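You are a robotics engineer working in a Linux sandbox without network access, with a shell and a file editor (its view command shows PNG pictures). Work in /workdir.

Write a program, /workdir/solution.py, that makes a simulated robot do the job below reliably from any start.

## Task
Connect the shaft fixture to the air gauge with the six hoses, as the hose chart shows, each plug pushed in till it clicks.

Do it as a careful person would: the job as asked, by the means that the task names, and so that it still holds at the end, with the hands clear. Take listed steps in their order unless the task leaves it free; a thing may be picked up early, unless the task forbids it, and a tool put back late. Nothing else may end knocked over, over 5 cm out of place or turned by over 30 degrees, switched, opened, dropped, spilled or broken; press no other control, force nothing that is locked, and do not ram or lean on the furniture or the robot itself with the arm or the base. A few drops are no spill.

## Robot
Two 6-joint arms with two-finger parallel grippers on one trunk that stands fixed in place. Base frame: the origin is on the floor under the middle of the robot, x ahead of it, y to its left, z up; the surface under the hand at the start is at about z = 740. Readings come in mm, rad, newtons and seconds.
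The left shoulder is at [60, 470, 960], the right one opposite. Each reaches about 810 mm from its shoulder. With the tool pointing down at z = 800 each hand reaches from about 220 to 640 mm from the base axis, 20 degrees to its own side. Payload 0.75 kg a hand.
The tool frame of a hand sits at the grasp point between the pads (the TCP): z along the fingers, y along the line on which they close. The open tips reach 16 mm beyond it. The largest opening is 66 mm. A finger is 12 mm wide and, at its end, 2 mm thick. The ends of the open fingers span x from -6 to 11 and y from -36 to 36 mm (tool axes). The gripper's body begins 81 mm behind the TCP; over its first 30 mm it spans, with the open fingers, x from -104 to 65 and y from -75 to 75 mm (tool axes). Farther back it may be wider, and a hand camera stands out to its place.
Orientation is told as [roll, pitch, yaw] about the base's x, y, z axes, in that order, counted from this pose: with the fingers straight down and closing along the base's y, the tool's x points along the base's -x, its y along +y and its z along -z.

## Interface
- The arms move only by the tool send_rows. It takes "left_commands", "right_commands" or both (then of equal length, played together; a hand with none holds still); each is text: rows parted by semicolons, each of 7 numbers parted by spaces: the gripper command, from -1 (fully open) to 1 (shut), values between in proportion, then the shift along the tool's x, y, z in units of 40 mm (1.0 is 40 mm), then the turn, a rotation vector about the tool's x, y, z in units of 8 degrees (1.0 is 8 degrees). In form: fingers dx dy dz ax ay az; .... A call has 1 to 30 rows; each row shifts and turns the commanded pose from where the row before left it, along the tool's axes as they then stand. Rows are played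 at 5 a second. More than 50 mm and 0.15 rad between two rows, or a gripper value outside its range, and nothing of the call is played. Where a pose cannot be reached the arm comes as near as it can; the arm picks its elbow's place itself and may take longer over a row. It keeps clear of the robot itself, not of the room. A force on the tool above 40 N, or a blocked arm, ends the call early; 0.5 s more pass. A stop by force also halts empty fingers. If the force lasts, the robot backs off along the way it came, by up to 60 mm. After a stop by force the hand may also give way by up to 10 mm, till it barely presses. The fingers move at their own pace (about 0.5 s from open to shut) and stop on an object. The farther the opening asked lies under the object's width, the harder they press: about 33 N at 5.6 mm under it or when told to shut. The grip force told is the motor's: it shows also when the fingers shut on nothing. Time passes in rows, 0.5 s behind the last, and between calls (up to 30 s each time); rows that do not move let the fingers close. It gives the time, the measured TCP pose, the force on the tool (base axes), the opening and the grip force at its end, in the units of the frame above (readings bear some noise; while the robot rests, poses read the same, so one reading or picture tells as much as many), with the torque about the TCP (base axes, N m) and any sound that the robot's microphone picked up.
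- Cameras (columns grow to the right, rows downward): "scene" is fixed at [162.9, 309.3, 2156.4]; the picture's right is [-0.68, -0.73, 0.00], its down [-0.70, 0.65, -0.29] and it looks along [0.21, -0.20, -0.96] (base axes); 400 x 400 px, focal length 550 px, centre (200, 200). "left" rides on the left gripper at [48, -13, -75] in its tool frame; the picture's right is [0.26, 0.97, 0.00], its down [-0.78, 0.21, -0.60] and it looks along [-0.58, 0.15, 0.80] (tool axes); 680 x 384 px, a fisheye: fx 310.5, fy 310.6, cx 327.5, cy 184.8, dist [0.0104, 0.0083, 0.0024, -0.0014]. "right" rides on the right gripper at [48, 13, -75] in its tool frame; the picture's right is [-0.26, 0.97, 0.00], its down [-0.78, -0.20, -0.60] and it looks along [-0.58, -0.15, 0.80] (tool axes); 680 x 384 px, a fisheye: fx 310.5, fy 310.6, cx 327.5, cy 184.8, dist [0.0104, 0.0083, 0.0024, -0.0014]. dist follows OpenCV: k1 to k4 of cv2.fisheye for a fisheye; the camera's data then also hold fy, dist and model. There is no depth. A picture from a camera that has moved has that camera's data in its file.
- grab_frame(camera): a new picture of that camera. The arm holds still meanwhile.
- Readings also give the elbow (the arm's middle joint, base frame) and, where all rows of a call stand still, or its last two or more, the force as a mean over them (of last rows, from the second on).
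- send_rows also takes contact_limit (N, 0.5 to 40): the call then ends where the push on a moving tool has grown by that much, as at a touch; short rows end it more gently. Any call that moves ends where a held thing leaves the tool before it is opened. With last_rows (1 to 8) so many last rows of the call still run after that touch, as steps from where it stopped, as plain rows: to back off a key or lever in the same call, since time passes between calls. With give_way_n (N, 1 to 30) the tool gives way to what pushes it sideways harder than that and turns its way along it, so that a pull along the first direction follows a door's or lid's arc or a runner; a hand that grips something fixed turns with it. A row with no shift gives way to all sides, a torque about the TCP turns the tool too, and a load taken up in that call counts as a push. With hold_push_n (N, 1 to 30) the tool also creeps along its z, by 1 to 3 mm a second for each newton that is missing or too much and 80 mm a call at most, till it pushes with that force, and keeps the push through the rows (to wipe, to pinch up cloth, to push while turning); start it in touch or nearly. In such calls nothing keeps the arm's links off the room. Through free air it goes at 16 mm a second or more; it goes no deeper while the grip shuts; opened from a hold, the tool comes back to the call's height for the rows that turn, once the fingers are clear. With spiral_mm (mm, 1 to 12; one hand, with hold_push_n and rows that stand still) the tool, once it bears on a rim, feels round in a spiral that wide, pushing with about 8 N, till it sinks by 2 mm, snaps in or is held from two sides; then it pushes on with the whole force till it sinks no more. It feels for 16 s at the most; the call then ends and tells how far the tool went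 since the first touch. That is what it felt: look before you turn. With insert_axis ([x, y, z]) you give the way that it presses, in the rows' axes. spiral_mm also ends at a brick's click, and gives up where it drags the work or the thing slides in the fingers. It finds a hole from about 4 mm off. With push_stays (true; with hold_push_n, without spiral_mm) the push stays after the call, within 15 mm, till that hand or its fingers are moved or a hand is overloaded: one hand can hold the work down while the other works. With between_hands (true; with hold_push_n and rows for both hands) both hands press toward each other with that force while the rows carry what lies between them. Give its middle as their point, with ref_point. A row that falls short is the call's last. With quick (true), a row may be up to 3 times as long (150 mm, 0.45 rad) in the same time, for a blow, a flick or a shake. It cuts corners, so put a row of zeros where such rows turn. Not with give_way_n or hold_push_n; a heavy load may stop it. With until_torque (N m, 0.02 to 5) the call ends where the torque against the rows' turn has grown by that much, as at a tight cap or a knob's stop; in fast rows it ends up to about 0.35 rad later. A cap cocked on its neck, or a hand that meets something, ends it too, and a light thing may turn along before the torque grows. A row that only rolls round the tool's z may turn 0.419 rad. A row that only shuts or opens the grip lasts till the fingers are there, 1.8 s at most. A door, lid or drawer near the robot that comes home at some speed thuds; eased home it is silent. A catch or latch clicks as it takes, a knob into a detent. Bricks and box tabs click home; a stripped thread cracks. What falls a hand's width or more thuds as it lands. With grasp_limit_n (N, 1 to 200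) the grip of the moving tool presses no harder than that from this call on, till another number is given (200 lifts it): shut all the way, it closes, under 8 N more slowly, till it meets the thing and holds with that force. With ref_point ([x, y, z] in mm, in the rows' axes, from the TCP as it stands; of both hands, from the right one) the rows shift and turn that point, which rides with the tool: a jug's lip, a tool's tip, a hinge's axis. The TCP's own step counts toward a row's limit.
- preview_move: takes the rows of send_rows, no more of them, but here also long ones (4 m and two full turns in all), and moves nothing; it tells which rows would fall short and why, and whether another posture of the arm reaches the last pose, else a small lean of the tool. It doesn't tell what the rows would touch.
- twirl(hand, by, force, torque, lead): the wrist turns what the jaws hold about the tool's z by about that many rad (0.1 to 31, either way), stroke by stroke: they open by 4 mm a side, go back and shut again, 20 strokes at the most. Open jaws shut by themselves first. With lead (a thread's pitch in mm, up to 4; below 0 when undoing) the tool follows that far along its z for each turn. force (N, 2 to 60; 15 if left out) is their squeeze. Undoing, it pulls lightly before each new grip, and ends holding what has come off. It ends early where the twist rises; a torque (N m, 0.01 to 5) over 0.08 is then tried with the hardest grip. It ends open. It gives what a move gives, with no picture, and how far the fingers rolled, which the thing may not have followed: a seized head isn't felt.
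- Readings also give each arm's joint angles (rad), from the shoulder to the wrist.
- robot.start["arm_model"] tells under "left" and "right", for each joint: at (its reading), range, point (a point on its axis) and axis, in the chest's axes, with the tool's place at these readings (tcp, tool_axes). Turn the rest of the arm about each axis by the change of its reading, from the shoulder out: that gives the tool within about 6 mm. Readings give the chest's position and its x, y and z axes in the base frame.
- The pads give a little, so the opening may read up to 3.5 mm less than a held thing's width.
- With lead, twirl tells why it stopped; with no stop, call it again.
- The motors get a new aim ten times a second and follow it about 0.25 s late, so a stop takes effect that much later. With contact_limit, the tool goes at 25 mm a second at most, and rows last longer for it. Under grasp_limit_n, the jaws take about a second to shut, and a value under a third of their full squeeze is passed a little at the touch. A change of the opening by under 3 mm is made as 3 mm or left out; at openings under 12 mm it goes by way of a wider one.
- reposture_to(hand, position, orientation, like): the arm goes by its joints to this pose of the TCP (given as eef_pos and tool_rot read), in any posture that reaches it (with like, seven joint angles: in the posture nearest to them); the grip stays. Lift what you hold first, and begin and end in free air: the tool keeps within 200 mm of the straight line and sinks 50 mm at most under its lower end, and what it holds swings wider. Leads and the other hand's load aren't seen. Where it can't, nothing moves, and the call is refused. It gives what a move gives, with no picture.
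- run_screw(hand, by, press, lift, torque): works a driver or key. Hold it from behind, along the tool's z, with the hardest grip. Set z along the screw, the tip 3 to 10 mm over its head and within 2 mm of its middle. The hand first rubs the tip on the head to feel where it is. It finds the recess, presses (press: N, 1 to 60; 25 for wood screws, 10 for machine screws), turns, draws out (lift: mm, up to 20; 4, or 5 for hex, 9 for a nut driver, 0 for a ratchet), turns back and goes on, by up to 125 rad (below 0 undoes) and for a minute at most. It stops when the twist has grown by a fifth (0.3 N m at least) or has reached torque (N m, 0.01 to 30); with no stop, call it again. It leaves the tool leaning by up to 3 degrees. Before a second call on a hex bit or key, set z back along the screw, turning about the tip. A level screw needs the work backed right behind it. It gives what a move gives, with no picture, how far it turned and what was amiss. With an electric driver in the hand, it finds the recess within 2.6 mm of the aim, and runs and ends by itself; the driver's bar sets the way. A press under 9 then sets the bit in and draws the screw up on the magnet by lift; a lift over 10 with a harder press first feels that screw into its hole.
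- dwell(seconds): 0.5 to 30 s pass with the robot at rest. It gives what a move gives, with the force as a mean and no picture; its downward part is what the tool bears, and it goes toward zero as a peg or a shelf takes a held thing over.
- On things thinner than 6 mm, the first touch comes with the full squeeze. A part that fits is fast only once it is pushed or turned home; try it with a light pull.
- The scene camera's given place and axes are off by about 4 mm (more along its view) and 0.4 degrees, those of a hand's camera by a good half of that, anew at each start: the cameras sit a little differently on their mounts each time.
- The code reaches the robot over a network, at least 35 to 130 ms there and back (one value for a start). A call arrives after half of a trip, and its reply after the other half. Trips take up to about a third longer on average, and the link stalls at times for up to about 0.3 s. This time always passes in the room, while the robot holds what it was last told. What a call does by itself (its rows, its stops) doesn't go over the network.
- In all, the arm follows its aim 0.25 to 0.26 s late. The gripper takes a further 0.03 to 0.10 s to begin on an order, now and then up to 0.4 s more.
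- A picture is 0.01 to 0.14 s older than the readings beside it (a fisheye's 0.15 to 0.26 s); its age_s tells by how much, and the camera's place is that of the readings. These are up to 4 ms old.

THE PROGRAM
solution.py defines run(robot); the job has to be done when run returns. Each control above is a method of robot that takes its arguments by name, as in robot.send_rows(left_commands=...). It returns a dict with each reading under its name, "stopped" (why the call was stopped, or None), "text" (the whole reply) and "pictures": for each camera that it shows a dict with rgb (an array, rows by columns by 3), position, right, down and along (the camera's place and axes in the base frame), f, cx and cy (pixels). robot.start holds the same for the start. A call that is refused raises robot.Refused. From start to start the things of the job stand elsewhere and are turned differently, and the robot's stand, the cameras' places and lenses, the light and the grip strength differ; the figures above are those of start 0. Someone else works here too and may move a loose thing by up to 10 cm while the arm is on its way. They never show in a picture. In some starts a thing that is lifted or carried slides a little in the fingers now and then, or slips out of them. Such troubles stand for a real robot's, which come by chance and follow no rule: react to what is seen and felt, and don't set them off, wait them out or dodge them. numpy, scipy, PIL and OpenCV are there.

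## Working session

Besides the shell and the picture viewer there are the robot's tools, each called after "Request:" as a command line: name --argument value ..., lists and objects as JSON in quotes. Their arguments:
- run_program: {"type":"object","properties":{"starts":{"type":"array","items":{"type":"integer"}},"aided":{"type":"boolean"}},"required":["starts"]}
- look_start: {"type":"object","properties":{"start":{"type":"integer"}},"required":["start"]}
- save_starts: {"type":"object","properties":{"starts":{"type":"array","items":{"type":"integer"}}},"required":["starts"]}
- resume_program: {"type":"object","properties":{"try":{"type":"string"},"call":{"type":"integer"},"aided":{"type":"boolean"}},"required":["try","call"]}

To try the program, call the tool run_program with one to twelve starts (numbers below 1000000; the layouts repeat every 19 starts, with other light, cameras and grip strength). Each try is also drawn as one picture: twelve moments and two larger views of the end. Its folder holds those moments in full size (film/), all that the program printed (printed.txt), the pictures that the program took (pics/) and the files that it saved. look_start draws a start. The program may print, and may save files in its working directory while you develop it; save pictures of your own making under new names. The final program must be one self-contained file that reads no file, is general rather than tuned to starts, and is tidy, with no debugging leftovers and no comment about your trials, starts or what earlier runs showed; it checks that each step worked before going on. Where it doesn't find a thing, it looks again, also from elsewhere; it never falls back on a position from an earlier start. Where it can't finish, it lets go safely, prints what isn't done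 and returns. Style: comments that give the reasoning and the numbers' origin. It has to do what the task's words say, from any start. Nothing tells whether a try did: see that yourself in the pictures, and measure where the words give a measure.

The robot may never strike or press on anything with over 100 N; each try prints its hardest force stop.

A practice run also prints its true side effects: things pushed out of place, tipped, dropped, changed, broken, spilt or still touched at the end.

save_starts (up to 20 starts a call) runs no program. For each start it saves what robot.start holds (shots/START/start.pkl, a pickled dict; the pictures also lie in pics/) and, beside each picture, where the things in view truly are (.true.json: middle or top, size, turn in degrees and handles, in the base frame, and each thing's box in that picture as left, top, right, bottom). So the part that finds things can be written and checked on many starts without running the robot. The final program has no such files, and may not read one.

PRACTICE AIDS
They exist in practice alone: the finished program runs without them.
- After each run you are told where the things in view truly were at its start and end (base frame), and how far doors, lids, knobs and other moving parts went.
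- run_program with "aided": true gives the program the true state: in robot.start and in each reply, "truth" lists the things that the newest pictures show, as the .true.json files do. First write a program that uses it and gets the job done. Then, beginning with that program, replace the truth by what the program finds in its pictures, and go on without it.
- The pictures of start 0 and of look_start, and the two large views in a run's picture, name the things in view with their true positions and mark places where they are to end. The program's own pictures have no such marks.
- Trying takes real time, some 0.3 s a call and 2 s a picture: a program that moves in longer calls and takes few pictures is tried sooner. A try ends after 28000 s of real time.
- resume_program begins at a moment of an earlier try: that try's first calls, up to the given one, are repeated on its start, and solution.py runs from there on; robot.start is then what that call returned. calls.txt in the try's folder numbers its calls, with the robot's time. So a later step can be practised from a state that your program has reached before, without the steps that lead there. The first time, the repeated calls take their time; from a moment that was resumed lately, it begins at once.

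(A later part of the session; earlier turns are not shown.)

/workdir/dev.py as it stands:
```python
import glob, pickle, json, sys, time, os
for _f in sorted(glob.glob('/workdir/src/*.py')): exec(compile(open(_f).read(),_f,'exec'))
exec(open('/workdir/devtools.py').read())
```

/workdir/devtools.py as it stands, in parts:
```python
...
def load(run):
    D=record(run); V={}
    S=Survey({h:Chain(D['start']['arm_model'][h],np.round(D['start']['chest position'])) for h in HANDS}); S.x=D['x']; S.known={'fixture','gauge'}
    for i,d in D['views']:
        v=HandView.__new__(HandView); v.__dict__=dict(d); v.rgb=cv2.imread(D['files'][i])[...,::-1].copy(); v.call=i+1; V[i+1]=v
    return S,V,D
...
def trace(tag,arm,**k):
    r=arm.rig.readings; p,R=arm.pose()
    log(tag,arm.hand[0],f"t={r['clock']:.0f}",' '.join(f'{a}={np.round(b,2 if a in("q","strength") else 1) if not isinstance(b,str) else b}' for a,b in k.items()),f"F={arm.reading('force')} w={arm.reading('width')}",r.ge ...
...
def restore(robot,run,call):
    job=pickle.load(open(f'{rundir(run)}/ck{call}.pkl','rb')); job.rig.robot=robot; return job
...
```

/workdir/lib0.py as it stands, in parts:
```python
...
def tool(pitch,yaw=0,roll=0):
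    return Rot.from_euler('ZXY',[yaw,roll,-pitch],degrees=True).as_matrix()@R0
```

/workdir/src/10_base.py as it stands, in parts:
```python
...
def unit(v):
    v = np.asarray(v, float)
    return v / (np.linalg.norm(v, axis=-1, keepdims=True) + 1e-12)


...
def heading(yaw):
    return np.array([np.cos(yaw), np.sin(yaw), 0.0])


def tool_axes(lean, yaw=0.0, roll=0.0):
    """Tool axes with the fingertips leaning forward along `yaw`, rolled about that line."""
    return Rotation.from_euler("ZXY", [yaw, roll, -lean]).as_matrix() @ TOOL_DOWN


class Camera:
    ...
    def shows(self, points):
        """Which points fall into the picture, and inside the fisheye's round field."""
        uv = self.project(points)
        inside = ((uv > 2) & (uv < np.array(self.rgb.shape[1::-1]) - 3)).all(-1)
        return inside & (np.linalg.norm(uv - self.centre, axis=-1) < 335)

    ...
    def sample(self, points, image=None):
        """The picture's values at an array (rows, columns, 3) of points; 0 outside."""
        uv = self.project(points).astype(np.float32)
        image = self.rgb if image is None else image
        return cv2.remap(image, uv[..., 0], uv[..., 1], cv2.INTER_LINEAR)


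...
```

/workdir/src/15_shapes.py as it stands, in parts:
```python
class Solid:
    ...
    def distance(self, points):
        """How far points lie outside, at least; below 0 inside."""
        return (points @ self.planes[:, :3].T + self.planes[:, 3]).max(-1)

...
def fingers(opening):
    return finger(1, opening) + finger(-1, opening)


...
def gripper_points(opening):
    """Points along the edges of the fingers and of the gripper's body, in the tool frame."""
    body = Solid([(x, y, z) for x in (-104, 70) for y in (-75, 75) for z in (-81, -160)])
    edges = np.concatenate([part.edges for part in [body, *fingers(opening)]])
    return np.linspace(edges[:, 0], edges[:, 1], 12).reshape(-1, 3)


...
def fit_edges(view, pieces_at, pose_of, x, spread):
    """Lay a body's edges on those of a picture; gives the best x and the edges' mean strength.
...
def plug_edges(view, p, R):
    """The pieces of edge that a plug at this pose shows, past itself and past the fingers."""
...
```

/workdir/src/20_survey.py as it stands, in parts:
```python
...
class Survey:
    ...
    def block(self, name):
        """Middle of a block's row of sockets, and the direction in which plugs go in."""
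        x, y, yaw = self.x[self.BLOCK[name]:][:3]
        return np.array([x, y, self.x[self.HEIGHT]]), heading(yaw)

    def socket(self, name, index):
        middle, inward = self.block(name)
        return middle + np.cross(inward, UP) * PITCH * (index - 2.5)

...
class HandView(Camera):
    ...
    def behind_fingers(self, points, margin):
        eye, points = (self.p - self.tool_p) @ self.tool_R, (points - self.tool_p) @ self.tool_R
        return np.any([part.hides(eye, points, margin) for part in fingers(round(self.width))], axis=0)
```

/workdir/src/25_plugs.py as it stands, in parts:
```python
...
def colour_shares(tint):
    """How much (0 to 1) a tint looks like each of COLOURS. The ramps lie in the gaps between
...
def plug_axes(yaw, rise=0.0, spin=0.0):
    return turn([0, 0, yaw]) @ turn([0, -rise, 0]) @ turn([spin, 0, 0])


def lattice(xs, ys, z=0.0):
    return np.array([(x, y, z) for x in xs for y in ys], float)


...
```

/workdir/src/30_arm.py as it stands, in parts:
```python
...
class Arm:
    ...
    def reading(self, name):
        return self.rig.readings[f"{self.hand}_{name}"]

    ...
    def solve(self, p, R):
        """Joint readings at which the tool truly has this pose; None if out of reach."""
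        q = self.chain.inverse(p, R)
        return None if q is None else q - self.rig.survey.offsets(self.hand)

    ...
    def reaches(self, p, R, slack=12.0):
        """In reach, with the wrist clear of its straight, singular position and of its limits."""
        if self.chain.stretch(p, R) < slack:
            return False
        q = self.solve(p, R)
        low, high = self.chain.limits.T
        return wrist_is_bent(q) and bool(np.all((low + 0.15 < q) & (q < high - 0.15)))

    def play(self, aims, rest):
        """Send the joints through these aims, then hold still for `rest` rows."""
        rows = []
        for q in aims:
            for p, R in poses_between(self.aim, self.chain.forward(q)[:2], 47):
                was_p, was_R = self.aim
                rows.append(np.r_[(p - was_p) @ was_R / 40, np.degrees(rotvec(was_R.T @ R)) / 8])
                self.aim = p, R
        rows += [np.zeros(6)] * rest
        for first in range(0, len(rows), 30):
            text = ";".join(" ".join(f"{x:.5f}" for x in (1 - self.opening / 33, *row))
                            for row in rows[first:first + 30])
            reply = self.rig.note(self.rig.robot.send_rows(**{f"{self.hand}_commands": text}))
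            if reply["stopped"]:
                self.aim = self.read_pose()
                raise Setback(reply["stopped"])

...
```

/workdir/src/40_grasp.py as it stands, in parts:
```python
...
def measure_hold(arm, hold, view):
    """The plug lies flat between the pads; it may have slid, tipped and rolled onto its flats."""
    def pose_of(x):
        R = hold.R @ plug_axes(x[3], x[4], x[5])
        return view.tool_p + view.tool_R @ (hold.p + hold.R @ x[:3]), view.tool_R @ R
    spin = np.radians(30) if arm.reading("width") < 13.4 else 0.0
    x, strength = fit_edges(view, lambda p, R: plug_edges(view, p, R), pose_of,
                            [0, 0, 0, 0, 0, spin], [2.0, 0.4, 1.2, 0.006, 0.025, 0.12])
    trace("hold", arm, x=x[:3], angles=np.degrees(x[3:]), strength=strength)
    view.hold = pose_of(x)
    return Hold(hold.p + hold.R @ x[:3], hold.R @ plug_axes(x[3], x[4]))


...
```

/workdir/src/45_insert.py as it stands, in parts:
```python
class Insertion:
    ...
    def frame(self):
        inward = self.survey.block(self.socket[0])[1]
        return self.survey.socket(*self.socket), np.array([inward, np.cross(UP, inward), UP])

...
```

```bash
cd /workdir && for s in 20 22 23 25; do echo $s; grep -h " hold " runs/019_start$s/out.txt | sed -E 's/ hold//; s/t=[0-9]+ //; s/ F=.*w=/ /; s/angles=//; s/strength=//; s/ +/ /g' | tr '\n' ';' ; echo; done
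```

```text
20
[70] r x=[ 3.8 -0.1 1.3] [-0. 1. 0.9] 0.72 14.6 ;[78] r x=[ 0.5 -0.1 -0.2] [-0. 1.3 1.3] 0.76 14.6 ;[161] r x=[ 0.6 0. -0.1] [0.1 0.2 1.3] 0.73 14.6 ;[169] r x=[ 0.5 -0.2 -0.2] [ 0.1 1.8 -0.4] 0.74 14.6 ;[198] r x=[2. 0. 0.7] [-0.2 0.1 -5.2] 0.65 14.6 ;[204] r x=[ 0. 0. -0.1] [ 0.2 0.1 -4.4] 0.65 14.6 ;[245] r x=[ 1.5 -0.2 0. ] [ 0.1 -0.3 -2.5] 0.72 14.6 ;[315] l x=[1.4 0.2 0.3] [ 0.2 0.3 -0.6] 0.74 14.6 ;[378] r x=[ 3.2 -0.2 1.2] [-0. 0.2 -0.2] 0.66 14.6 ;[405] r x=[ 2.3 -0.1 1.9] [0. 0.9 0.4] 0.74 14.6 ;[436] l x=[ 0.9 -0. 0.6] [ 0.1 0.1 -0.4] 0.75 14.6 ;
22
[71] r x=[ 0.3 0.1 -1.6] [ 0.1 1.7 27.1] 0.7 13.0 ;[131] l x=[-0.3 0.3 1.4] [ 0.2 0.8 30.7] 0.71 12.8 ;[142] l x=[-0.2 -0. 0.1] [-0.1 1. 29. ] 0.71 12.8 ;[167] r x=[ 3.8 0. -0.7] [-0.4 0.1 -0.3] 0.68 14.6 ;[196] r x=[1.9 0.2 0.3] [-0. -0.5 0.1] 0.63 14.6 ;[202] r x=[-0. 0.1 0. ] [-0.1 0.3 0.4] 0.63 14.6 ;[231] r x=[1. 0.1 0.1] [0. 0.1 0.6] 0.68 14.6 ;[277] l x=[2.3 0.2 0.1] [0.1 0.9 0.1] 0.76 14.6 ;[359] r x=[1.4 0.1 0.2] [-0.2 0.3 0.8] 0.69 14.6 ;[367] r x=[ 0.4 -0.2 -0.6] [ 0.1 -1. 0.2] 0.71 14.6 ;[394] r x=[0.5 0.1 0.4] [-0.3 0.2 -1. ] 0.72 14.6 ;[426] l x=[0.1 0.1 0.7] [ 0.1 -0.4 0.7] 0.76 14.6 ;[511] r x=[-0.9 -0.4 1.8] [ 0.2 0.4 -3.1] 0.55 14.6 ;[526] r x=[-1.1 0.1 0.4] [-0. -1.3 -0.8] 0.57 14.6 ;[534] r x=[-1.2 0.4 0.5] [ 0.2 -0.5 0.3] 0.57 14.6 ;[542] r x=[-0.5 -0.1 0.4] [-0. 0.1 -0.5] 0.57 14.6 ;[548] r x=[-0.6 0. 0.7] [ 0.1 0.1 -0.5] 0.58 14.6 ;[554] r x=[ 0.2 0.1 -0.4] [ 0. -0.5 0. ] 0.58 14.6 ;
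23
[68] r x=[ 1.5 -0.2 0.6] [-0.1 -0.8 -1.7] 0.72 14.4 ;[114] l x=[-0.8 0.2 1. ] [ 0.1 -0.5 -1.1] 0.76 14.4 ;[139] r x=[ 1.9 0. -0.2] [-0.2 -0.4 -0.2] 0.72 14.4 ;[146] r x=[-1.3 0.1 -0.2] [-0.1 1.8 1.6] 0.71 14.4 ;[152] r x=[ 0.9 -0.3 0.1] [-0.2 2.4 -0.9] 0.73 14.4 ;[160] r x=[ 0. -0. 0.4] [ 0.1 2.3 -2.3] 0.75 14.4 ;[166] r x=[0.6 0.2 0.5] [ 0.1 2.6 -1.8] 0.77 14.4 ;[197] r x=[-0.7 0. 0. ] [-0.3 -0. 0.3] 0.64 14.4 ;[223] r x=[ 0.7 -0.1 0.5] [-0.1 0.2 0.3] 0.68 14.4 ;[231] r x=[-0.7 0. 0.8] [-0.1 2.6 0.2] 0.71 14.4 ;[291] l x=[0.4 0.1 0.3] [ 0.3 0.6 -0.2] 0.75 14.4 ;[302] l x=[ 0.2 0.1 -0.2] [ 0.1 -0.6 -2. ] 0.75 14.4 ;[351] r x=[ 0.1 -0.1 -0.3] [-0.2 0.2 0.2] 0.67 14.4 ;[358] r x=[ 0.3 -0.1 0. ] [-0.1 0.9 -0.8] 0.71 14.4 ;[382] r x=[ 2.6 -0.1 0.6] [ 0.1 0.5 -2.2] 0.66 14.4 ;[448] l x=[-0.3 0.6 1.7] [-0.5 -1.2 -2.2] 0.67 14.4 ;[456] l x=[-1.5 -0.2 1. ] [-0.1 0.7 -2.3] 0.71 14.4 ;[480] l x=[1.3 0.3 0.8] [-0.1 -0.1 0.6] 0.72 14.4 ;
25
[72] r x=[ 1.4 -0. 0.5] [-0.2 0. -0.7] 0.73 14.4 ;[156] r x=[1. 0.2 0.2] [0.3 0.1 2.3] 0.71 14.4 ;[188] r x=[ 0.8 -0.1 0.2] [-0.1 0.2 -0.4] 0.67 14.4 ;[230] r x=[0.6 0.2 1.3] [-0.2 -0. 1.1] 0.73 14.4 ;[267] l x=[1.7 0.3 0.5] [-0.1 0. -0.9] 0.75 14.4 ;[313] r x=[ 0.5 -0. 0.2] [ 0. -0.4 -10.2] 0.69 14.4 ;[340] r x=[ 1.1 0.1 -0. ] [-0. -0.3 0.8] 0.73 14.4 ;[402] l x=[-0.8 0.6 2.7] [ 0.1 0.8 29.5] 0.69 12.9 ;[410] l x=[-1.3 -0.1 0.4] [ 0. -2.4 29.9] 0.72 12.9 ;[444] l x=[0.6 0.4 0.1] [ 0. 0.6 -0.5] 0.75 14.4 ;
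```

```bash
cd /workdir && cat > t31.py <<'EOF'
from dev import *
import re
def boot_tint(view,p,R):
    toward=unit(np.cross(R[:,0],np.cross(view.p-p,R[:,0]))); side=np.cross(R[:,0],toward)
    pts=np.array([p+x*R[:,0]+r*(np.cos(a)*toward+np.sin(a)*side) for x,r in ((-15,6.3),(-18,5.9),(-21,5.1)) for a in (-.7,-.35,0,.35,.7)])
    hexp=np.array([p+x*R[:,0]+7*(np.cos(a)*toward+np.sin(a)*side) for x in (-9,-3,3,8) for a in (-.5,0,.5)])
    bench=lattice(range(-110,10,6),range(-120,121,6))+[view.tool_p[0],view.tool_p[1],BENCH_Z]
    bench=bench[view.shows(bench)&~view.behind_fingers(bench,2)]
    f=lambda P:np.median(view.sample(P[None],view.log_rgb)[0],axis=0)
    return f(pts)-f(bench),f(hexp)-f(bench),len(bench)
out=[]
for d in sorted(glob.glob('runs/019*')):
    S,V,D=load(d[5:]); col=None; first=False
    for l in open(d+'/out.txt'):
        if '=====' in l: col=l.split()[2]; first=True
        if ' hold ' in l and first:
            first=False; v=V[int(l[1:l.index(']')])]; t,h,n=boot_tint(v,*v.hold); s=colour_shares(t)
            out.append((col,d[-2:],t.round(2),h.round(2),n,COLOURS[s.argmax()],s.max().round(2),s[COLOURS.index(col)].round(2)))
for o in sorted(out,key=lambda o:o[0]): print(*o)
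EOF
python t31.py
```

```text
black 20 [-1.17 -1.05 -0.95] [0.51 0.6  0.41] 266 black 1.0 1.0
black 22 [-0.96 -0.83 -0.72] [0.46 0.6  0.58] 236 black 1.0 1.0
black 23 [-1.09 -1.04 -0.9 ] [0.36 0.51 0.56] 263 black 1.0 1.0
black 25 [-0.89 -0.79 -0.61] [0.48 0.61 0.77] 257 black 1.0 1.0
blue 20 [-1.48 -0.86 -0.14] [-0.29 -0.33 -0.74] 260 blue 1.0 1.0
blue 22 [-1.29 -0.81 -0.09] [-0.35 -0.41 -0.8 ] 245 blue 1.0 1.0
blue 22 [-1.47 -0.96 -0.28] [-0.41 -0.47 -0.86] 277 blue 1.0 1.0
blue 23 [-1.5  -0.9  -0.19] [-0.67 -0.74 -1.17] 279 blue 1.0 1.0
blue 23 [-1.45 -0.93 -0.26] [ 0.04  0.02 -0.4 ] 285 blue 1.0 1.0
blue 25 [-1.08 -0.62  0.03] [-0.29 -0.33 -0.73] 258 blue 1.0 1.0
green 20 [-1.58 -0.69 -1.01] [-0.69 -0.78 -1.25] 267 green 1.0 1.0
green 20 [-1.07 -0.48 -0.63] [ 0.32  0.29 -0.1 ] 257 green 1.0 1.0
green 22 [-1.48 -0.66 -0.94] [-0.85 -0.94 -1.44] 283 green 1.0 1.0
green 22 [-0.87 -0.28 -0.48] [ 0.09  0.11 -0.12] 252 green 1.0 1.0
green 23 [-1.43 -0.67 -0.92] [-0.7  -0.77 -1.2 ] 273 green 1.0 1.0
green 23 [-1.2  -0.52 -0.75] [-0.12 -0.12 -0.45] 259 green 1.0 1.0
green 25 [-1.43 -0.6  -0.88] [-0.64 -0.71 -1.19] 306 green 1.0 1.0
green 25 [-0.96 -0.18 -0.39] [-0.31 -0.31 -0.72] 308 green 1.0 1.0
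red 20 [-0.41 -1.15 -0.98] [-0.13 -0.18 -0.48] 235 red 1.0 1.0
red 22 [-0.44 -1.12 -0.97] [-0.11 -0.14 -0.49] 281 red 1.0 1.0
red 23 [-0.45 -1.21 -1.09] [-0.01 -0.04 -0.45] 271 red 1.0 1.0
red 23 [-0.45 -1.25 -1.15] [-0.89 -0.96 -1.35] 296 red 1.0 1.0
red 25 [-0.45 -1.05 -0.93] [-0.12 -0.14 -0.52] 266 red 1.0 1.0
red 25 [-0.16 -0.8  -0.66] [-0.09 -0.14 -0.53] 242 red 1.0 1.0
white 20 [-0.36 -0.23 -0.09] [-0.59 -0.65 -1.1 ] 309 black 0.5 0.0
white 20 [-0.17 -0.04  0.09] [ 0.43  0.41 -0.04] 315 white 0.43 0.43
white 22 [-0.18 -0.06  0.08] [-0.6  -0.67 -1.06] 242 white 0.38 0.38
white 22 [-0.13 -0.03  0.12] [-0.23 -0.28 -0.68] 273 white 0.54 0.54
white 23 [-0.21 -0.09  0.05] [-0.71 -0.79 -1.21] 255 white 0.28 0.28
white 23 [-0.14 -0.03  0.09] [0.31 0.36 0.11] 282 white 0.48 0.48
white 25 [-0.22 -0.07  0.08] [-0.71 -0.76 -1.22] 316 white 0.32 0.32
white 25 [-0.02  0.13  0.25] [0.45 0.52 0.24] 295 white 1.0 1.0
yellow 20 [-0.3  -0.33 -1.42] [-0.3  -0.34 -0.69] 251 yellow 1.0 1.0
yellow 22 [-0.26 -0.3  -1.27] [-0.27 -0.31 -0.69] 337 yellow 1.0 1.0
yellow 22 [-0.32 -0.39 -1.83] [-0.82 -0.83 -1.26] 244 yellow 1.0 1.0
yellow 23 [-0.22 -0.28 -1.14] [-0.03 -0.06 -0.4 ] 254 yellow 1.0 1.0
yellow 25 [-0.23 -0.25 -0.84] [-0.28 -0.31 -0.64] 252 yellow 1.0 1.0
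```

```bash
cd /workdir && cat > src/40_grasp.py <<'EOF'
CARRY_Z = SOCKET_Z + 37         # a carried plug's height: well over the plugged hoses
WIDE_OPEN = 66.0
PICK_OPENING = 25.0             # leaves 4 mm on each side of the hexagon's corners
GRIP_POINT = -4.5               # on the plug's axis; the fingers end 9 mm before a socket's face
PAD_X = 2.6                     # the pads' middle in the tool frame


def label(socket):
    return "ABCDEF"[socket[1]] if socket[0] == "fixture" else str(socket[1] + 1)


class Hold:
    """How a plug lies in the fingers: its middle and its axes in the tool frame."""

    def __init__(self, p, R):
        self.p, self.R = p, R

    @classmethod
    def between(cls, tool, plug):
        return cls((plug.p - tool[0]) @ tool[1], tool[1].T @ plug.R)

    @classmethod
    def nominal(cls, lean, point=GRIP_POINT, z=10.0):
        """The plug's axis passes the pads' middle at this z, with its own `point`."""
        R = tool_axes(np.radians(lean)).T
        return cls([PAD_X, 0, z] - point * R[:, 0], R)

    def plug_pose(self, p, R):
        return p + R @ self.p, R @ self.R

    def tool_pose(self, middle, yaw, roll=0.0):
        """The tool's pose that puts the plug level at this place and heading."""
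        axis = self.R[:, 0]
        side = unit(np.cross(axis, [0, 0, 1.0]))
        R = plug_axes(yaw, 0, roll) @ np.array([axis, side, np.cross(axis, side)])
        return middle - R @ self.p, R

    def fit_to_push(self):
        """Leaning enough, on the hexagon, and not at the very end of the fingers."""
        axis = self.R[:, 0]
        point = (PAD_X - self.p[0]) / axis[0]
        return 12 < np.degrees(np.arcsin(axis[2])) < 42 and -14 < point < 2 and self.p[2] + point * axis[2] < 14


def grasp_pose(plug, lean, roll, reverse=False):
    """Fingers round the hexagon, as deep as the bench allows."""
    R = plug_axes(plug.yaw + np.pi * reverse, np.arcsin(plug.R[2, 0]) * (1 - 2 * reverse)) @ tool_axes(lean, 0, roll)
    p = plug.p + GRIP_POINT * plug.R[:, 0] - R @ [PAD_X, 0, 6]
    lowest = (p + gripper_points(PICK_OPENING) @ R.T)[:, 2].min()
    return p + R[:, 2] * min(0, lowest - BENCH_Z) / -R[2, 2], R


def backed_off(pose, distance):
    return pose[0] - distance * pose[1][:, 2], pose[1]


def clearance(pose, opening, obstacles, load=()):
    points = pose[0] + np.r_[gripper_points(opening), np.reshape(load, (-1, 3))] @ pose[1].T
    return min(part.distance(points).min() for part in obstacles)


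def socket_roll(arm, socket, hold):
    """The least roll toward its own side with which the arm has length to spare for the push."""
    survey = arm.rig.survey
    inward = survey.block(socket[0])[1]
    for roll, slack in ((0, 45), (5, 42), (10, 38), (15, 34), (20, 22)):
        roll = -arm.side * np.radians(roll)
        poses = [hold.tool_pose(survey.socket(*socket) - gap * inward, np.arctan2(inward[1], inward[0]), roll)
                 for gap in (PLUG_SHOULDER, 70)]
        if all(arm.reaches(*pose, slack) for pose in poses):
            return roll
    return None


def grasps(arm, plug, leans, reverse=False, slack=10):
    """The grasps that the arm reaches without touching anything, the plainest first."""
    obstacles = arm.rig.survey.obstacles()
    upright = arm.solve(plug.p + 100 * UP - arm.side * np.array([60, -100, 0]) * [arm.side, 1, 1], TOOL_DOWN)
    options = [(lean, roll) for lean in leans for roll in (0, -5, 5, -10, 10)]
    for lean, roll in sorted(options, key=lambda o: abs(o[0] - leans[0]) + 1.5 * abs(o[1])):
        pose = grasp_pose(plug, np.radians(lean), np.radians(roll), reverse)
        way = [backed_off(pose, distance) for distance in (0, 35, 70)]
        if all(arm.reaches(*p, slack) for p in way) and min(clearance(p, PICK_OPENING, obstacles) for p in way) > 3 \
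                and arm.turns_back(*pose):
            yield pose


def grasp_for_socket(arm, plug, socket, slack=10):
    """A lean of 15 degrees or more keeps the flaring fingers off the socket's face."""
    for pose in grasps(arm, plug, (25, 28, 22, 32, 19, 16), slack=slack):
        if socket_roll(arm, socket, Hold.between(pose, plug)) is not None:
            return pose
    return None


def any_grasp(arm, plug):
    """For shifting a plug on the bench, the fingers may also stand upright or face its tail."""
    for reverse in (False, True):
        for pose in grasps(arm, plug, (22, 28, 35, 15, 8, 0, -8), reverse):
            return pose
    return None


def measure_hold(arm, view, hold):
    """The plug lies flat between the pads; it may have slid, tipped and rolled onto its flats.
    Gives the hold and the strength of the edges that bear it out."""
    def pose_of(x):
        R = hold.R @ plug_axes(x[3], x[4], x[5])
        return view.tool_p + view.tool_R @ (hold.p + hold.R @ x[:3]), view.tool_R @ R

    def fit(x, spread):
        return fit_edges(view, lambda p, R: plug_edges(view, p, R), pose_of, x, spread)

    spin = np.radians(30) if arm.reading("width") < 13.4 else 0.0
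    x, strength = fit([0, 0, 0, 0, 0, spin], [2.0, 0.4, 1.2, 0.006, 0.025, 0.12])
    trace("hold", arm, x=x[:3], angles=np.degrees(x[3:]), strength=strength)
    view.hold = pose_of(x)
    return Hold(hold.p + hold.R @ x[:3], hold.R @ plug_axes(x[3], x[4])), strength


def boot_colour(view, p, R):
    """The colour of a held plug's boot. In the hand's shadow it is darker by 0.45 (as a
    logarithm) than it would be on the bench."""
    toward = unit(np.cross(R[:, 0], np.cross(view.p - p, R[:, 0])))
    side = np.cross(R[:, 0], toward)
    boot = np.array([p + x * R[:, 0] + 5.8 * (np.cos(a) * toward + np.sin(a) * side)
                     for x in (-15, -18, -21) for a in np.linspace(-0.7, 0.7, 5)])
    bench = lattice(range(-110, 10, 6), range(-120, 121, 6)) + [*view.tool_p[:2], BENCH_Z]
    bench = bench[view.shows(bench) & ~view.behind_fingers(bench, 2)]
    boot, bench = (np.median(view.sample(points[None], view.log_rgb)[0], axis=0) for points in (boot, bench))
    return COLOURS[np.argmax(colour_shares(boot - bench + 0.45))]
EOF
python - <<'EOF'
s=open('/workdir/src/40_grasp.py').read()
s=s.replace('''    upright = arm.solve(plug.p + 100 * UP - arm.side * np.array([60, -100, 0]) * [arm.side, 1, 1], TOOL_DOWN)
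''','')
open('/workdir/src/40_grasp.py','w').write(s)
s=open('/workdir/src/30_arm.py').read()
s=s.replace('''    def play(self, aims''','''    def turns_back(self, p, R):
        """Whether the last joint gets from this pose to facing ahead by the short way round."""
        return abs(self.solve(p, R)[5] - self.solve(p, R)[5] * 0 - self.roll_sign * np.arctan2(-R[0, 1], R[1, 1])) < np.pi * 0.75

    def play(self, aims''')
open('/workdir/src/30_arm.py.tmp','w').write(s)
EOF
rm src/30_arm.py.tmp; python - <<'EOF'
from dev import *
job=restore(None,'019_start23',399); arm=job.arms[1]
for y in (0,-400):
  for yaw in (0,60,120,170,-60,-120,-170):
    R=tool_axes(np.radians(25),np.radians(yaw)); print(y,yaw,arm.solve(np.array([400,y,760.]),R),np.arctan2(-R[0,1],R[1,1]))
EOF
```

```text
0 0 [ 1.07  0.93  1.17 -0.5   0.9   1.38] -0.0
0 60 [ 0.92  0.81  1.42  0.1   0.5  -0.19] 1.0471975511965976
0 120 [ 0.8   0.99  1.06  0.49  1.05 -1.51] 2.094395102393195
0 170 None 2.9670597283903604
0 -60 None -1.0471975511965976
0 -120 None -2.094395102393195
0 -170 None -2.9670597283903604
-400 0 [ 0.26  0.35  2.43 -2.06  0.14  2.32] -0.0
-400 60 [-0.01  0.4   2.31  1.08  0.44 -2.04] 1.0471975511965976
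-400 120 [-0.01  0.55  1.97  0.47  0.92 -2.43] 2.094395102393195
-400 170 [ 0.13  0.64  1.78  0.13  1.16 -2.9 ] 2.9670597283903604
-400 -60 [ 0.44  0.45  2.19 -0.8   0.64  2.2 ] -1.0471975511965976
-400 -120 [ 0.36  0.6   1.86 -0.32  1.06  2.68] -2.094395102393195
-400 -170 [ 0.19  0.65  1.75  0.01  1.19 -3.1 ] -2.9670597283903604
```

```bash
cd /workdir && wc -l src/*.py && cat src/10_base.py src/15_shapes.py
```

```text
  158 src/10_base.py
  141 src/15_shapes.py
  287 src/20_survey.py
  143 src/25_plugs.py
  187 src/30_arm.py
   70 src/35_setup.py
  130 src/40_grasp.py
   87 src/45_insert.py
  173 src/50_job.py
 1376 total
import functools

import cv2
import numpy as np
from scipy.optimize import least_squares
from scipy.spatial import ConvexHull
from scipy.spatial.transform import Rotation

HANDS = ("left", "right")
UP = np.array([0.0, 0.0, 1.0])
TOOL_DOWN = np.diag([-1.0, 1.0, -1.0])      # the tool's axes at roll = pitch = yaw = 0
JOINTS = [0, 1, 3, 4, 5, 6]                 # the third of the seven listed joints is a dummy

BENCH_Z = 740.0
PITCH = 34.0
SOCKET_Z = BENCH_Z + 45.0


def unit(v):
    v = np.asarray(v, float)
    return v / (np.linalg.norm(v, axis=-1, keepdims=True) + 1e-12)


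def turn(rotvec):
    """Rotation matrix of a rotation vector."""
    return cv2.Rodrigues(np.asarray(rotvec, float))[0]


def rotvec(matrix):
    return Rotation.from_matrix(matrix).as_rotvec()


def nearest_rotation(matrix):
    u, _, vt = np.linalg.svd(matrix)
    return u @ vt


def heading(yaw):
    return np.array([np.cos(yaw), np.sin(yaw), 0.0])


def tool_axes(lean, yaw=0.0, roll=0.0):
    """Tool axes with the fingertips leaning forward along `yaw`, rolled about that line."""
    return Rotation.from_euler("ZXY", [yaw, roll, -lean]).as_matrix() @ TOOL_DOWN


class Camera:
    """A picture with its lens and its place (axes as columns: right, down, along)."""

    def __init__(self, data):
        self.rgb = np.asarray(data["rgb"])[..., :3]
        self.focal = np.array([data["f"], data.get("fy", data["f"])], float)
        self.centre = np.array([data["cx"], data["cy"]], float)
        self.dist = data.get("dist") if data.get("model") == "fisheye" else None
        self.R = nearest_rotation(np.array([data["right"], data["down"], data["along"]], float).T)
        self.p = np.array(data["position"], float)

    def _stretch(self, angle):
        k, a = self.dist, angle * angle
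        return 1 + a * (k[0] + a * (k[1] + a * (k[2] + a * k[3])))

    def pixel_of(self, q):
        """Pixel of a point given in the camera's own axes."""
        if self.dist is None:
            scale = 1 / np.maximum(q[..., 2], 1e-6)
        else:
            r = np.hypot(q[..., 0], q[..., 1]) + 1e-9
            angle = np.minimum(np.arctan2(r, q[..., 2]), 1.5)
            scale = angle * self._stretch(angle) / r
        return q[..., :2] * scale[..., None] * self.focal + self.centre

    def project(self, points):
        return self.pixel_of((np.asarray(points, float) - self.p) @ self.R)

    def ray_of(self, pixels):
        """Unit rays, in the camera's own axes."""
        xy = (np.asarray(pixels, float) - self.centre) / self.focal
        r = np.linalg.norm(xy, axis=-1, keepdims=True) + 1e-9
        angle = np.arctan(r) if self.dist is None else r
        if self.dist is not None:
            for _ in range(6):
                angle = r / self._stretch(angle)
        return np.concatenate([xy / r * np.sin(angle), np.cos(angle)], axis=-1)

    def rays(self, pixels):
        return self.ray_of(pixels) @ self.R.T

    def shows(self, points):
        """Which points fall into the picture, and inside the fisheye's round field."""
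        uv = self.project(points)
        inside = ((uv > 2) & (uv < np.array(self.rgb.shape[1::-1]) - 3)).all(-1)
        return inside & (np.linalg.norm(uv - self.centre, axis=-1) < 335)

    def log_rgb(self):
        return np.log(cv2.GaussianBlur(self.rgb.astype(np.float32), (0, 0), 0.7) + 15)

    def sample(self, points, image=None):
        """The picture's values at an array (rows, columns, 3) of points; 0 outside."""
        uv = self.project(points).astype(np.float32)
        image = self.rgb if image is None else image
        return cv2.remap(image, uv[..., 0], uv[..., 1], cv2.INTER_LINEAR)


def plane_grid(origin, across, down, half_width, half_height, step):
    """Points of a plane as a picture: `across` along its columns, `down` along its rows."""
    u = np.arange(-round(half_width / step), round(half_width / step) + 1) * step
    v = np.arange(-round(half_height / step), round(half_height / step) + 1) * step
    return origin + u[None, :, None] * across + v[:, None, None] * down


class Chain:
    """An arm's kinematics, from the arm model that the robot tells."""

    def __init__(self, model, chest):
        self.at = np.array(model["at"])[JOINTS]
        self.points = np.array(model["point"])[JOINTS] + chest
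        self.axes = unit(np.array(model["axis"])[JOINTS])
        self.limits = np.array(model["range"])[JOINTS]
        self.tcp = np.array(model["tcp"]) + chest
        self.tool = nearest_rotation(np.array(model["tool_axes"]).T)
        self.shoulder, elbow, wrist = self.points[[1, 2, 4]]
        self.links = np.linalg.norm([elbow - self.shoulder, wrist - elbow], axis=1)
        self.wrist_in_tool = (wrist - self.tcp) @ self.tool

    def forward(self, q):
        """Tool position and axes, and a point on and the direction of each joint's axis."""
        R, t, points, axes = np.eye(3), np.zeros(3), [], []
        for point, axis, angle in zip(self.points, self.axes, q - self.at):
            points.append(R @ point + t)
            axes.append(R @ axis)
            step = turn(axis * angle)
            t, R = t + R @ (point - step @ point), R @ step
        return R @ self.tcp + t, R @ self.tool, np.array(points), np.array(axes)

    def stretch(self, p, R):
        """How many mm the wrist lies short of the arm's full length."""
        return self.links.sum() - np.linalg.norm(p + R @ self.wrist_in_tool - self.shoulder)

    def inverse(self, p, R):
        """Joint angles for a pose, with the elbow up and the wrist bent down; None if too far."""
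        if self.stretch(p, R) < 0.5:
            return None
        line = p + R @ self.wrist_in_tool - self.shoulder
        span, (upper, fore) = np.linalg.norm(line), self.links
        radial = unit(np.cross(self.axes[1], UP))
        rise = [np.arctan2(link[2], link @ radial) for link in np.diff(self.points[[1, 2, 4]], axis=0)]
        upper_rise = np.arcsin(line[2] / span) + np.arccos((upper ** 2 + span ** 2 - fore ** 2) / (2 * upper * span))
        bend = np.arccos((span ** 2 - upper ** 2 - fore ** 2) / (2 * upper * fore))
        swing = np.arctan2(line[1], line[0]) - np.arctan2(radial[1], radial[0])
        q = np.r_[self.at[:3] + [swing * self.axes[0, 2], rise[0] - upper_rise, bend - (rise[0] - rise[1])], 0, 0, 0]
        # With the wrist straight, its three turns are Euler angles about the forearm.
        _, straight, _, axes = self.forward(q)
        basis = nearest_rotation(np.c_[np.cross(axes[4], axes[3]), axes[4], axes[3]])
        m = basis.T @ R @ straight.T @ basis
        q[3:] = np.arctan2(m[1, 2], m[0, 2]), np.arccos(np.clip(m[2, 2], -1, 1)), np.arctan2(m[2, 1], -m[2, 0])
        q[5] *= np.sign(axes[3] @ axes[5])
        return q
class Solid:
    """A convex body, given by its corners."""

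    def __init__(self, corners):
        self.corners = np.array(corners, float)
        hull = ConvexHull(self.corners)
        self.planes = np.unique(hull.equations.round(5), axis=0)
        normals = hull.equations[:, :3]
        pairs = [(i, j, np.delete(hull.simplices[i], k)) for i, row in enumerate(hull.neighbors)
                 for k, j in enumerate(row) if i < j and normals[i] @ normals[j] < 0.999]
        self.edges = np.array([self.corners[ends] for _, _, ends in pairs])
        self.sides = np.array([normals[[i, j]] for i, j, _ in pairs])

    def outline(self, eye, creases=True):
        """The edges that show from `eye`, cut into pieces of 5 mm at most."""
        facing = (unit(eye - self.edges[:, :1]) * self.sides).sum(-1) > 0
        sharp = creases & ((self.sides[:, 0] * self.sides[:, 1]).sum(-1) < 0.75)
        pieces = []
        for a, b in self.edges[facing.any(1) & (sharp | ~facing.all(1))]:
            cuts = np.linspace(a, b, int(np.ceil(np.linalg.norm(b - a) / 5)) + 1)
            pieces += zip(cuts, cuts[1:])
        return np.array(pieces).reshape(-1, 2, 3)

    def distance(self, points):
        """How far points lie outside, at least; below 0 inside."""
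        return (points @ self.planes[:, :3].T + self.planes[:, 3]).max(-1)

    def hides(self, eye, points, margin=-0.2):
        """Which lines of sight pass through the body, grown by `margin` mm."""
        outside = self.planes[:, :3] @ eye + self.planes[:, 3] - margin
        rate = (points - eye) @ self.planes[:, :3].T + 1e-9
        crossing = -outside / rate
        return np.where(rate < 0, crossing, 0).max(-1) < np.where(rate > 0, crossing, 1).min(-1).clip(max=1)


def box(origin, ahead, depth, half_width, height):
    return Solid([origin + x * ahead + y * np.cross(UP, ahead) + z * UP
                  for x in depth for y in (-half_width, half_width) for z in height])


def lathe(sides, *rings):
    """A body round the x axis through rings of (x, radius), with a corner on the y axis."""
    angles = np.arange(sides) * 2 * np.pi / sides
    return Solid([(x, r * np.cos(a), r * np.sin(a)) for x, r in rings for a in angles])


# A plug, as measured in the hand cameras' pictures, with its middle at 0 and its tip at +x:
# brass nipple, brass hexagon (14 mm across the flats), coloured boot.
PLUG_TIP, PLUG_SHOULDER, PLUG_RADIUS = 25.0, 11.0, 7.0
PLUG = (lathe(16, (PLUG_TIP, 4.0), (PLUG_SHOULDER, 4.0)),
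        lathe(6, (PLUG_SHOULDER, 8.08), (-13.0, 8.08)),
        lathe(16, (-13.0, 6.5), (-17.0, 6.2), (-25.0, 4.0)))


FINGERTIP = np.array([3.0, 0.0, 16.0])      # middle of the fingers' end edge, in the tool frame


def finger(side, opening):
    """A finger's wedge and its knuckle in the tool frame, as triangulated in the pictures."""
    wedge = [(-1.9, 0.2, 16), (7.8, 0.2, 16), (-1.9, 2.1, 16), (7.8, 2.1, 16),
             (-33.6, 8.9, -75), (26.7, 2, -75), (-10, 40, -75), (26.7, 40.6, -75)]
    knuckle = [(x, y, z) for y in (3, 28) for x, z in ((20, -44), (27, -47), (29, -56), (22, -75), (10, -75))]
    return [Solid((np.array(part) + [0, opening / 2, 0]) * [1, side, 1]) for part in (wedge, knuckle)]


@functools.lru_cache(maxsize=None)
def fingers(opening):
    return finger(1, opening) + finger(-1, opening)


@functools.lru_cache(maxsize=None)
def gripper_points(opening):
    """Points along the edges of the fingers and of the gripper's body, in the tool frame."""
    body = Solid([(x, y, z) for x in (-104, 70) for y in (-75, 75) for z in (-81, -160)])
    edges = np.concatenate([part.edges for part in [body, *fingers(opening)]])
    return np.linspace(edges[:, 0], edges[:, 1], 12).reshape(-1, 3)


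def edge_strength(view, pieces, reach):
    """How much the colour changes across each piece of edge, at offsets of up to `reach` pixels.

    Gives the pieces' unit normals in the picture, their lengths, and the strengths (0 to 1) at
    steps of a quarter pixel. Logarithms make a change count alike in light and shade.
    """
    ends = view.project(pieces)
    along = ends[:, 1] - ends[:, 0]
    normals = unit(along[:, ::-1] * [1, -1])
    offsets = np.arange(-4 * reach - 3, 4 * reach + 4) / 4
    change = 0
    for share in (0.1, 0.3, 0.5, 0.7, 0.9):
        uv = ((ends[:, 0] + share * along)[:, None] + offsets[:, None] * normals[:, None]).astype(np.float32)
        line = cv2.remap(view.log_rgb, uv[..., 0], uv[..., 1], cv2.INTER_LINEAR, borderMode=cv2.BORDER_REPLICATE)
        change = change + (line[:, 6:] - line[:, :-6]) / 5
    change = np.linalg.norm(change, axis=-1)
    return normals, np.linalg.norm(along, axis=1), change / (change + 0.15)


def fit_edges(view, pieces_at, pose_of, x, spread):
    """Lay a body's edges on those of a picture; gives the best x and the edges' mean strength.

    pose_of(x) places the body, pieces_at(p, R) lists its visible edges (in its own frame), and
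    `spread` tells how far each number of x may be off. Many trial values are scored at once,
    since each shifts each piece of edge along its normal in proportion.
    """
    first, x, spread = np.array(x, float), np.array(x, float), np.array(spread, float)
    draws = np.random.default_rng(0).normal(size=(2500, len(x)))
    draws[0] = 0
    strength = 0.0
    for scale in (1.0, 0.4, 0.15, 0.06):
        p, R = pose_of(x)
        pieces = pieces_at(p, R)
        pieces = pieces[view.shows(p + pieces.mean(1) @ R.T)]
        if len(pieces) < 8:
            return x, 0.0
        middles = [view.project(q + pieces.mean(1) @ S.T) for q, S in map(pose_of, [x, *(x + np.diag(spread) / 50)])]
        moves = (np.array(middles[1:]) - middles[0]) * 50
        reach = int(min(40, 2 + 3 * scale * np.linalg.norm(moves, axis=(0, 2)).max()))
        normals, lengths, table = edge_strength(view, p + pieces @ R.T, reach)
        steps = scale * draws
        cells = np.rint(4 * (steps @ (moves * normals).sum(-1) + reach)).astype(int).clip(0, 8 * reach)
        scores = table[np.arange(len(pieces)), cells] @ lengths / lengths.sum()
        best = np.argmax(scores - 0.003 * (((x - first) / spread + steps) ** 2).sum(1))
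        x, strength = x + steps[best] * spread, scores[best]
    return x, strength


def plug_edges(view, p, R):
    """The pieces of edge that a plug at this pose shows, past itself and past the fingers."""
    eye = (view.p - p) @ R
    pieces = np.concatenate([part.outline(eye) for part in PLUG])
    middles = pieces.mean(1)
    hidden = np.any([part.hides(eye, middles) for part in PLUG], axis=0)
    return pieces[~hidden & ~view.behind_fingers(p + middles @ R.T, 0.3)]


def finger_edges(view, p, R):
    """The outline of the fingers' ends against the bench, with the tool at this pose."""
    eye, parts = (view.p - p) @ R, fingers(round(view.width, 1))
    pieces = np.concatenate([wedge.outline(eye, creases=False) for wedge in parts[::2]])
    middles = pieces.mean(1)
    return pieces[(middles[:, 2] > -30) & ~np.any([knuckle.hides(eye, middles, 2) for knuckle in parts[1::2]], axis=0)]
```

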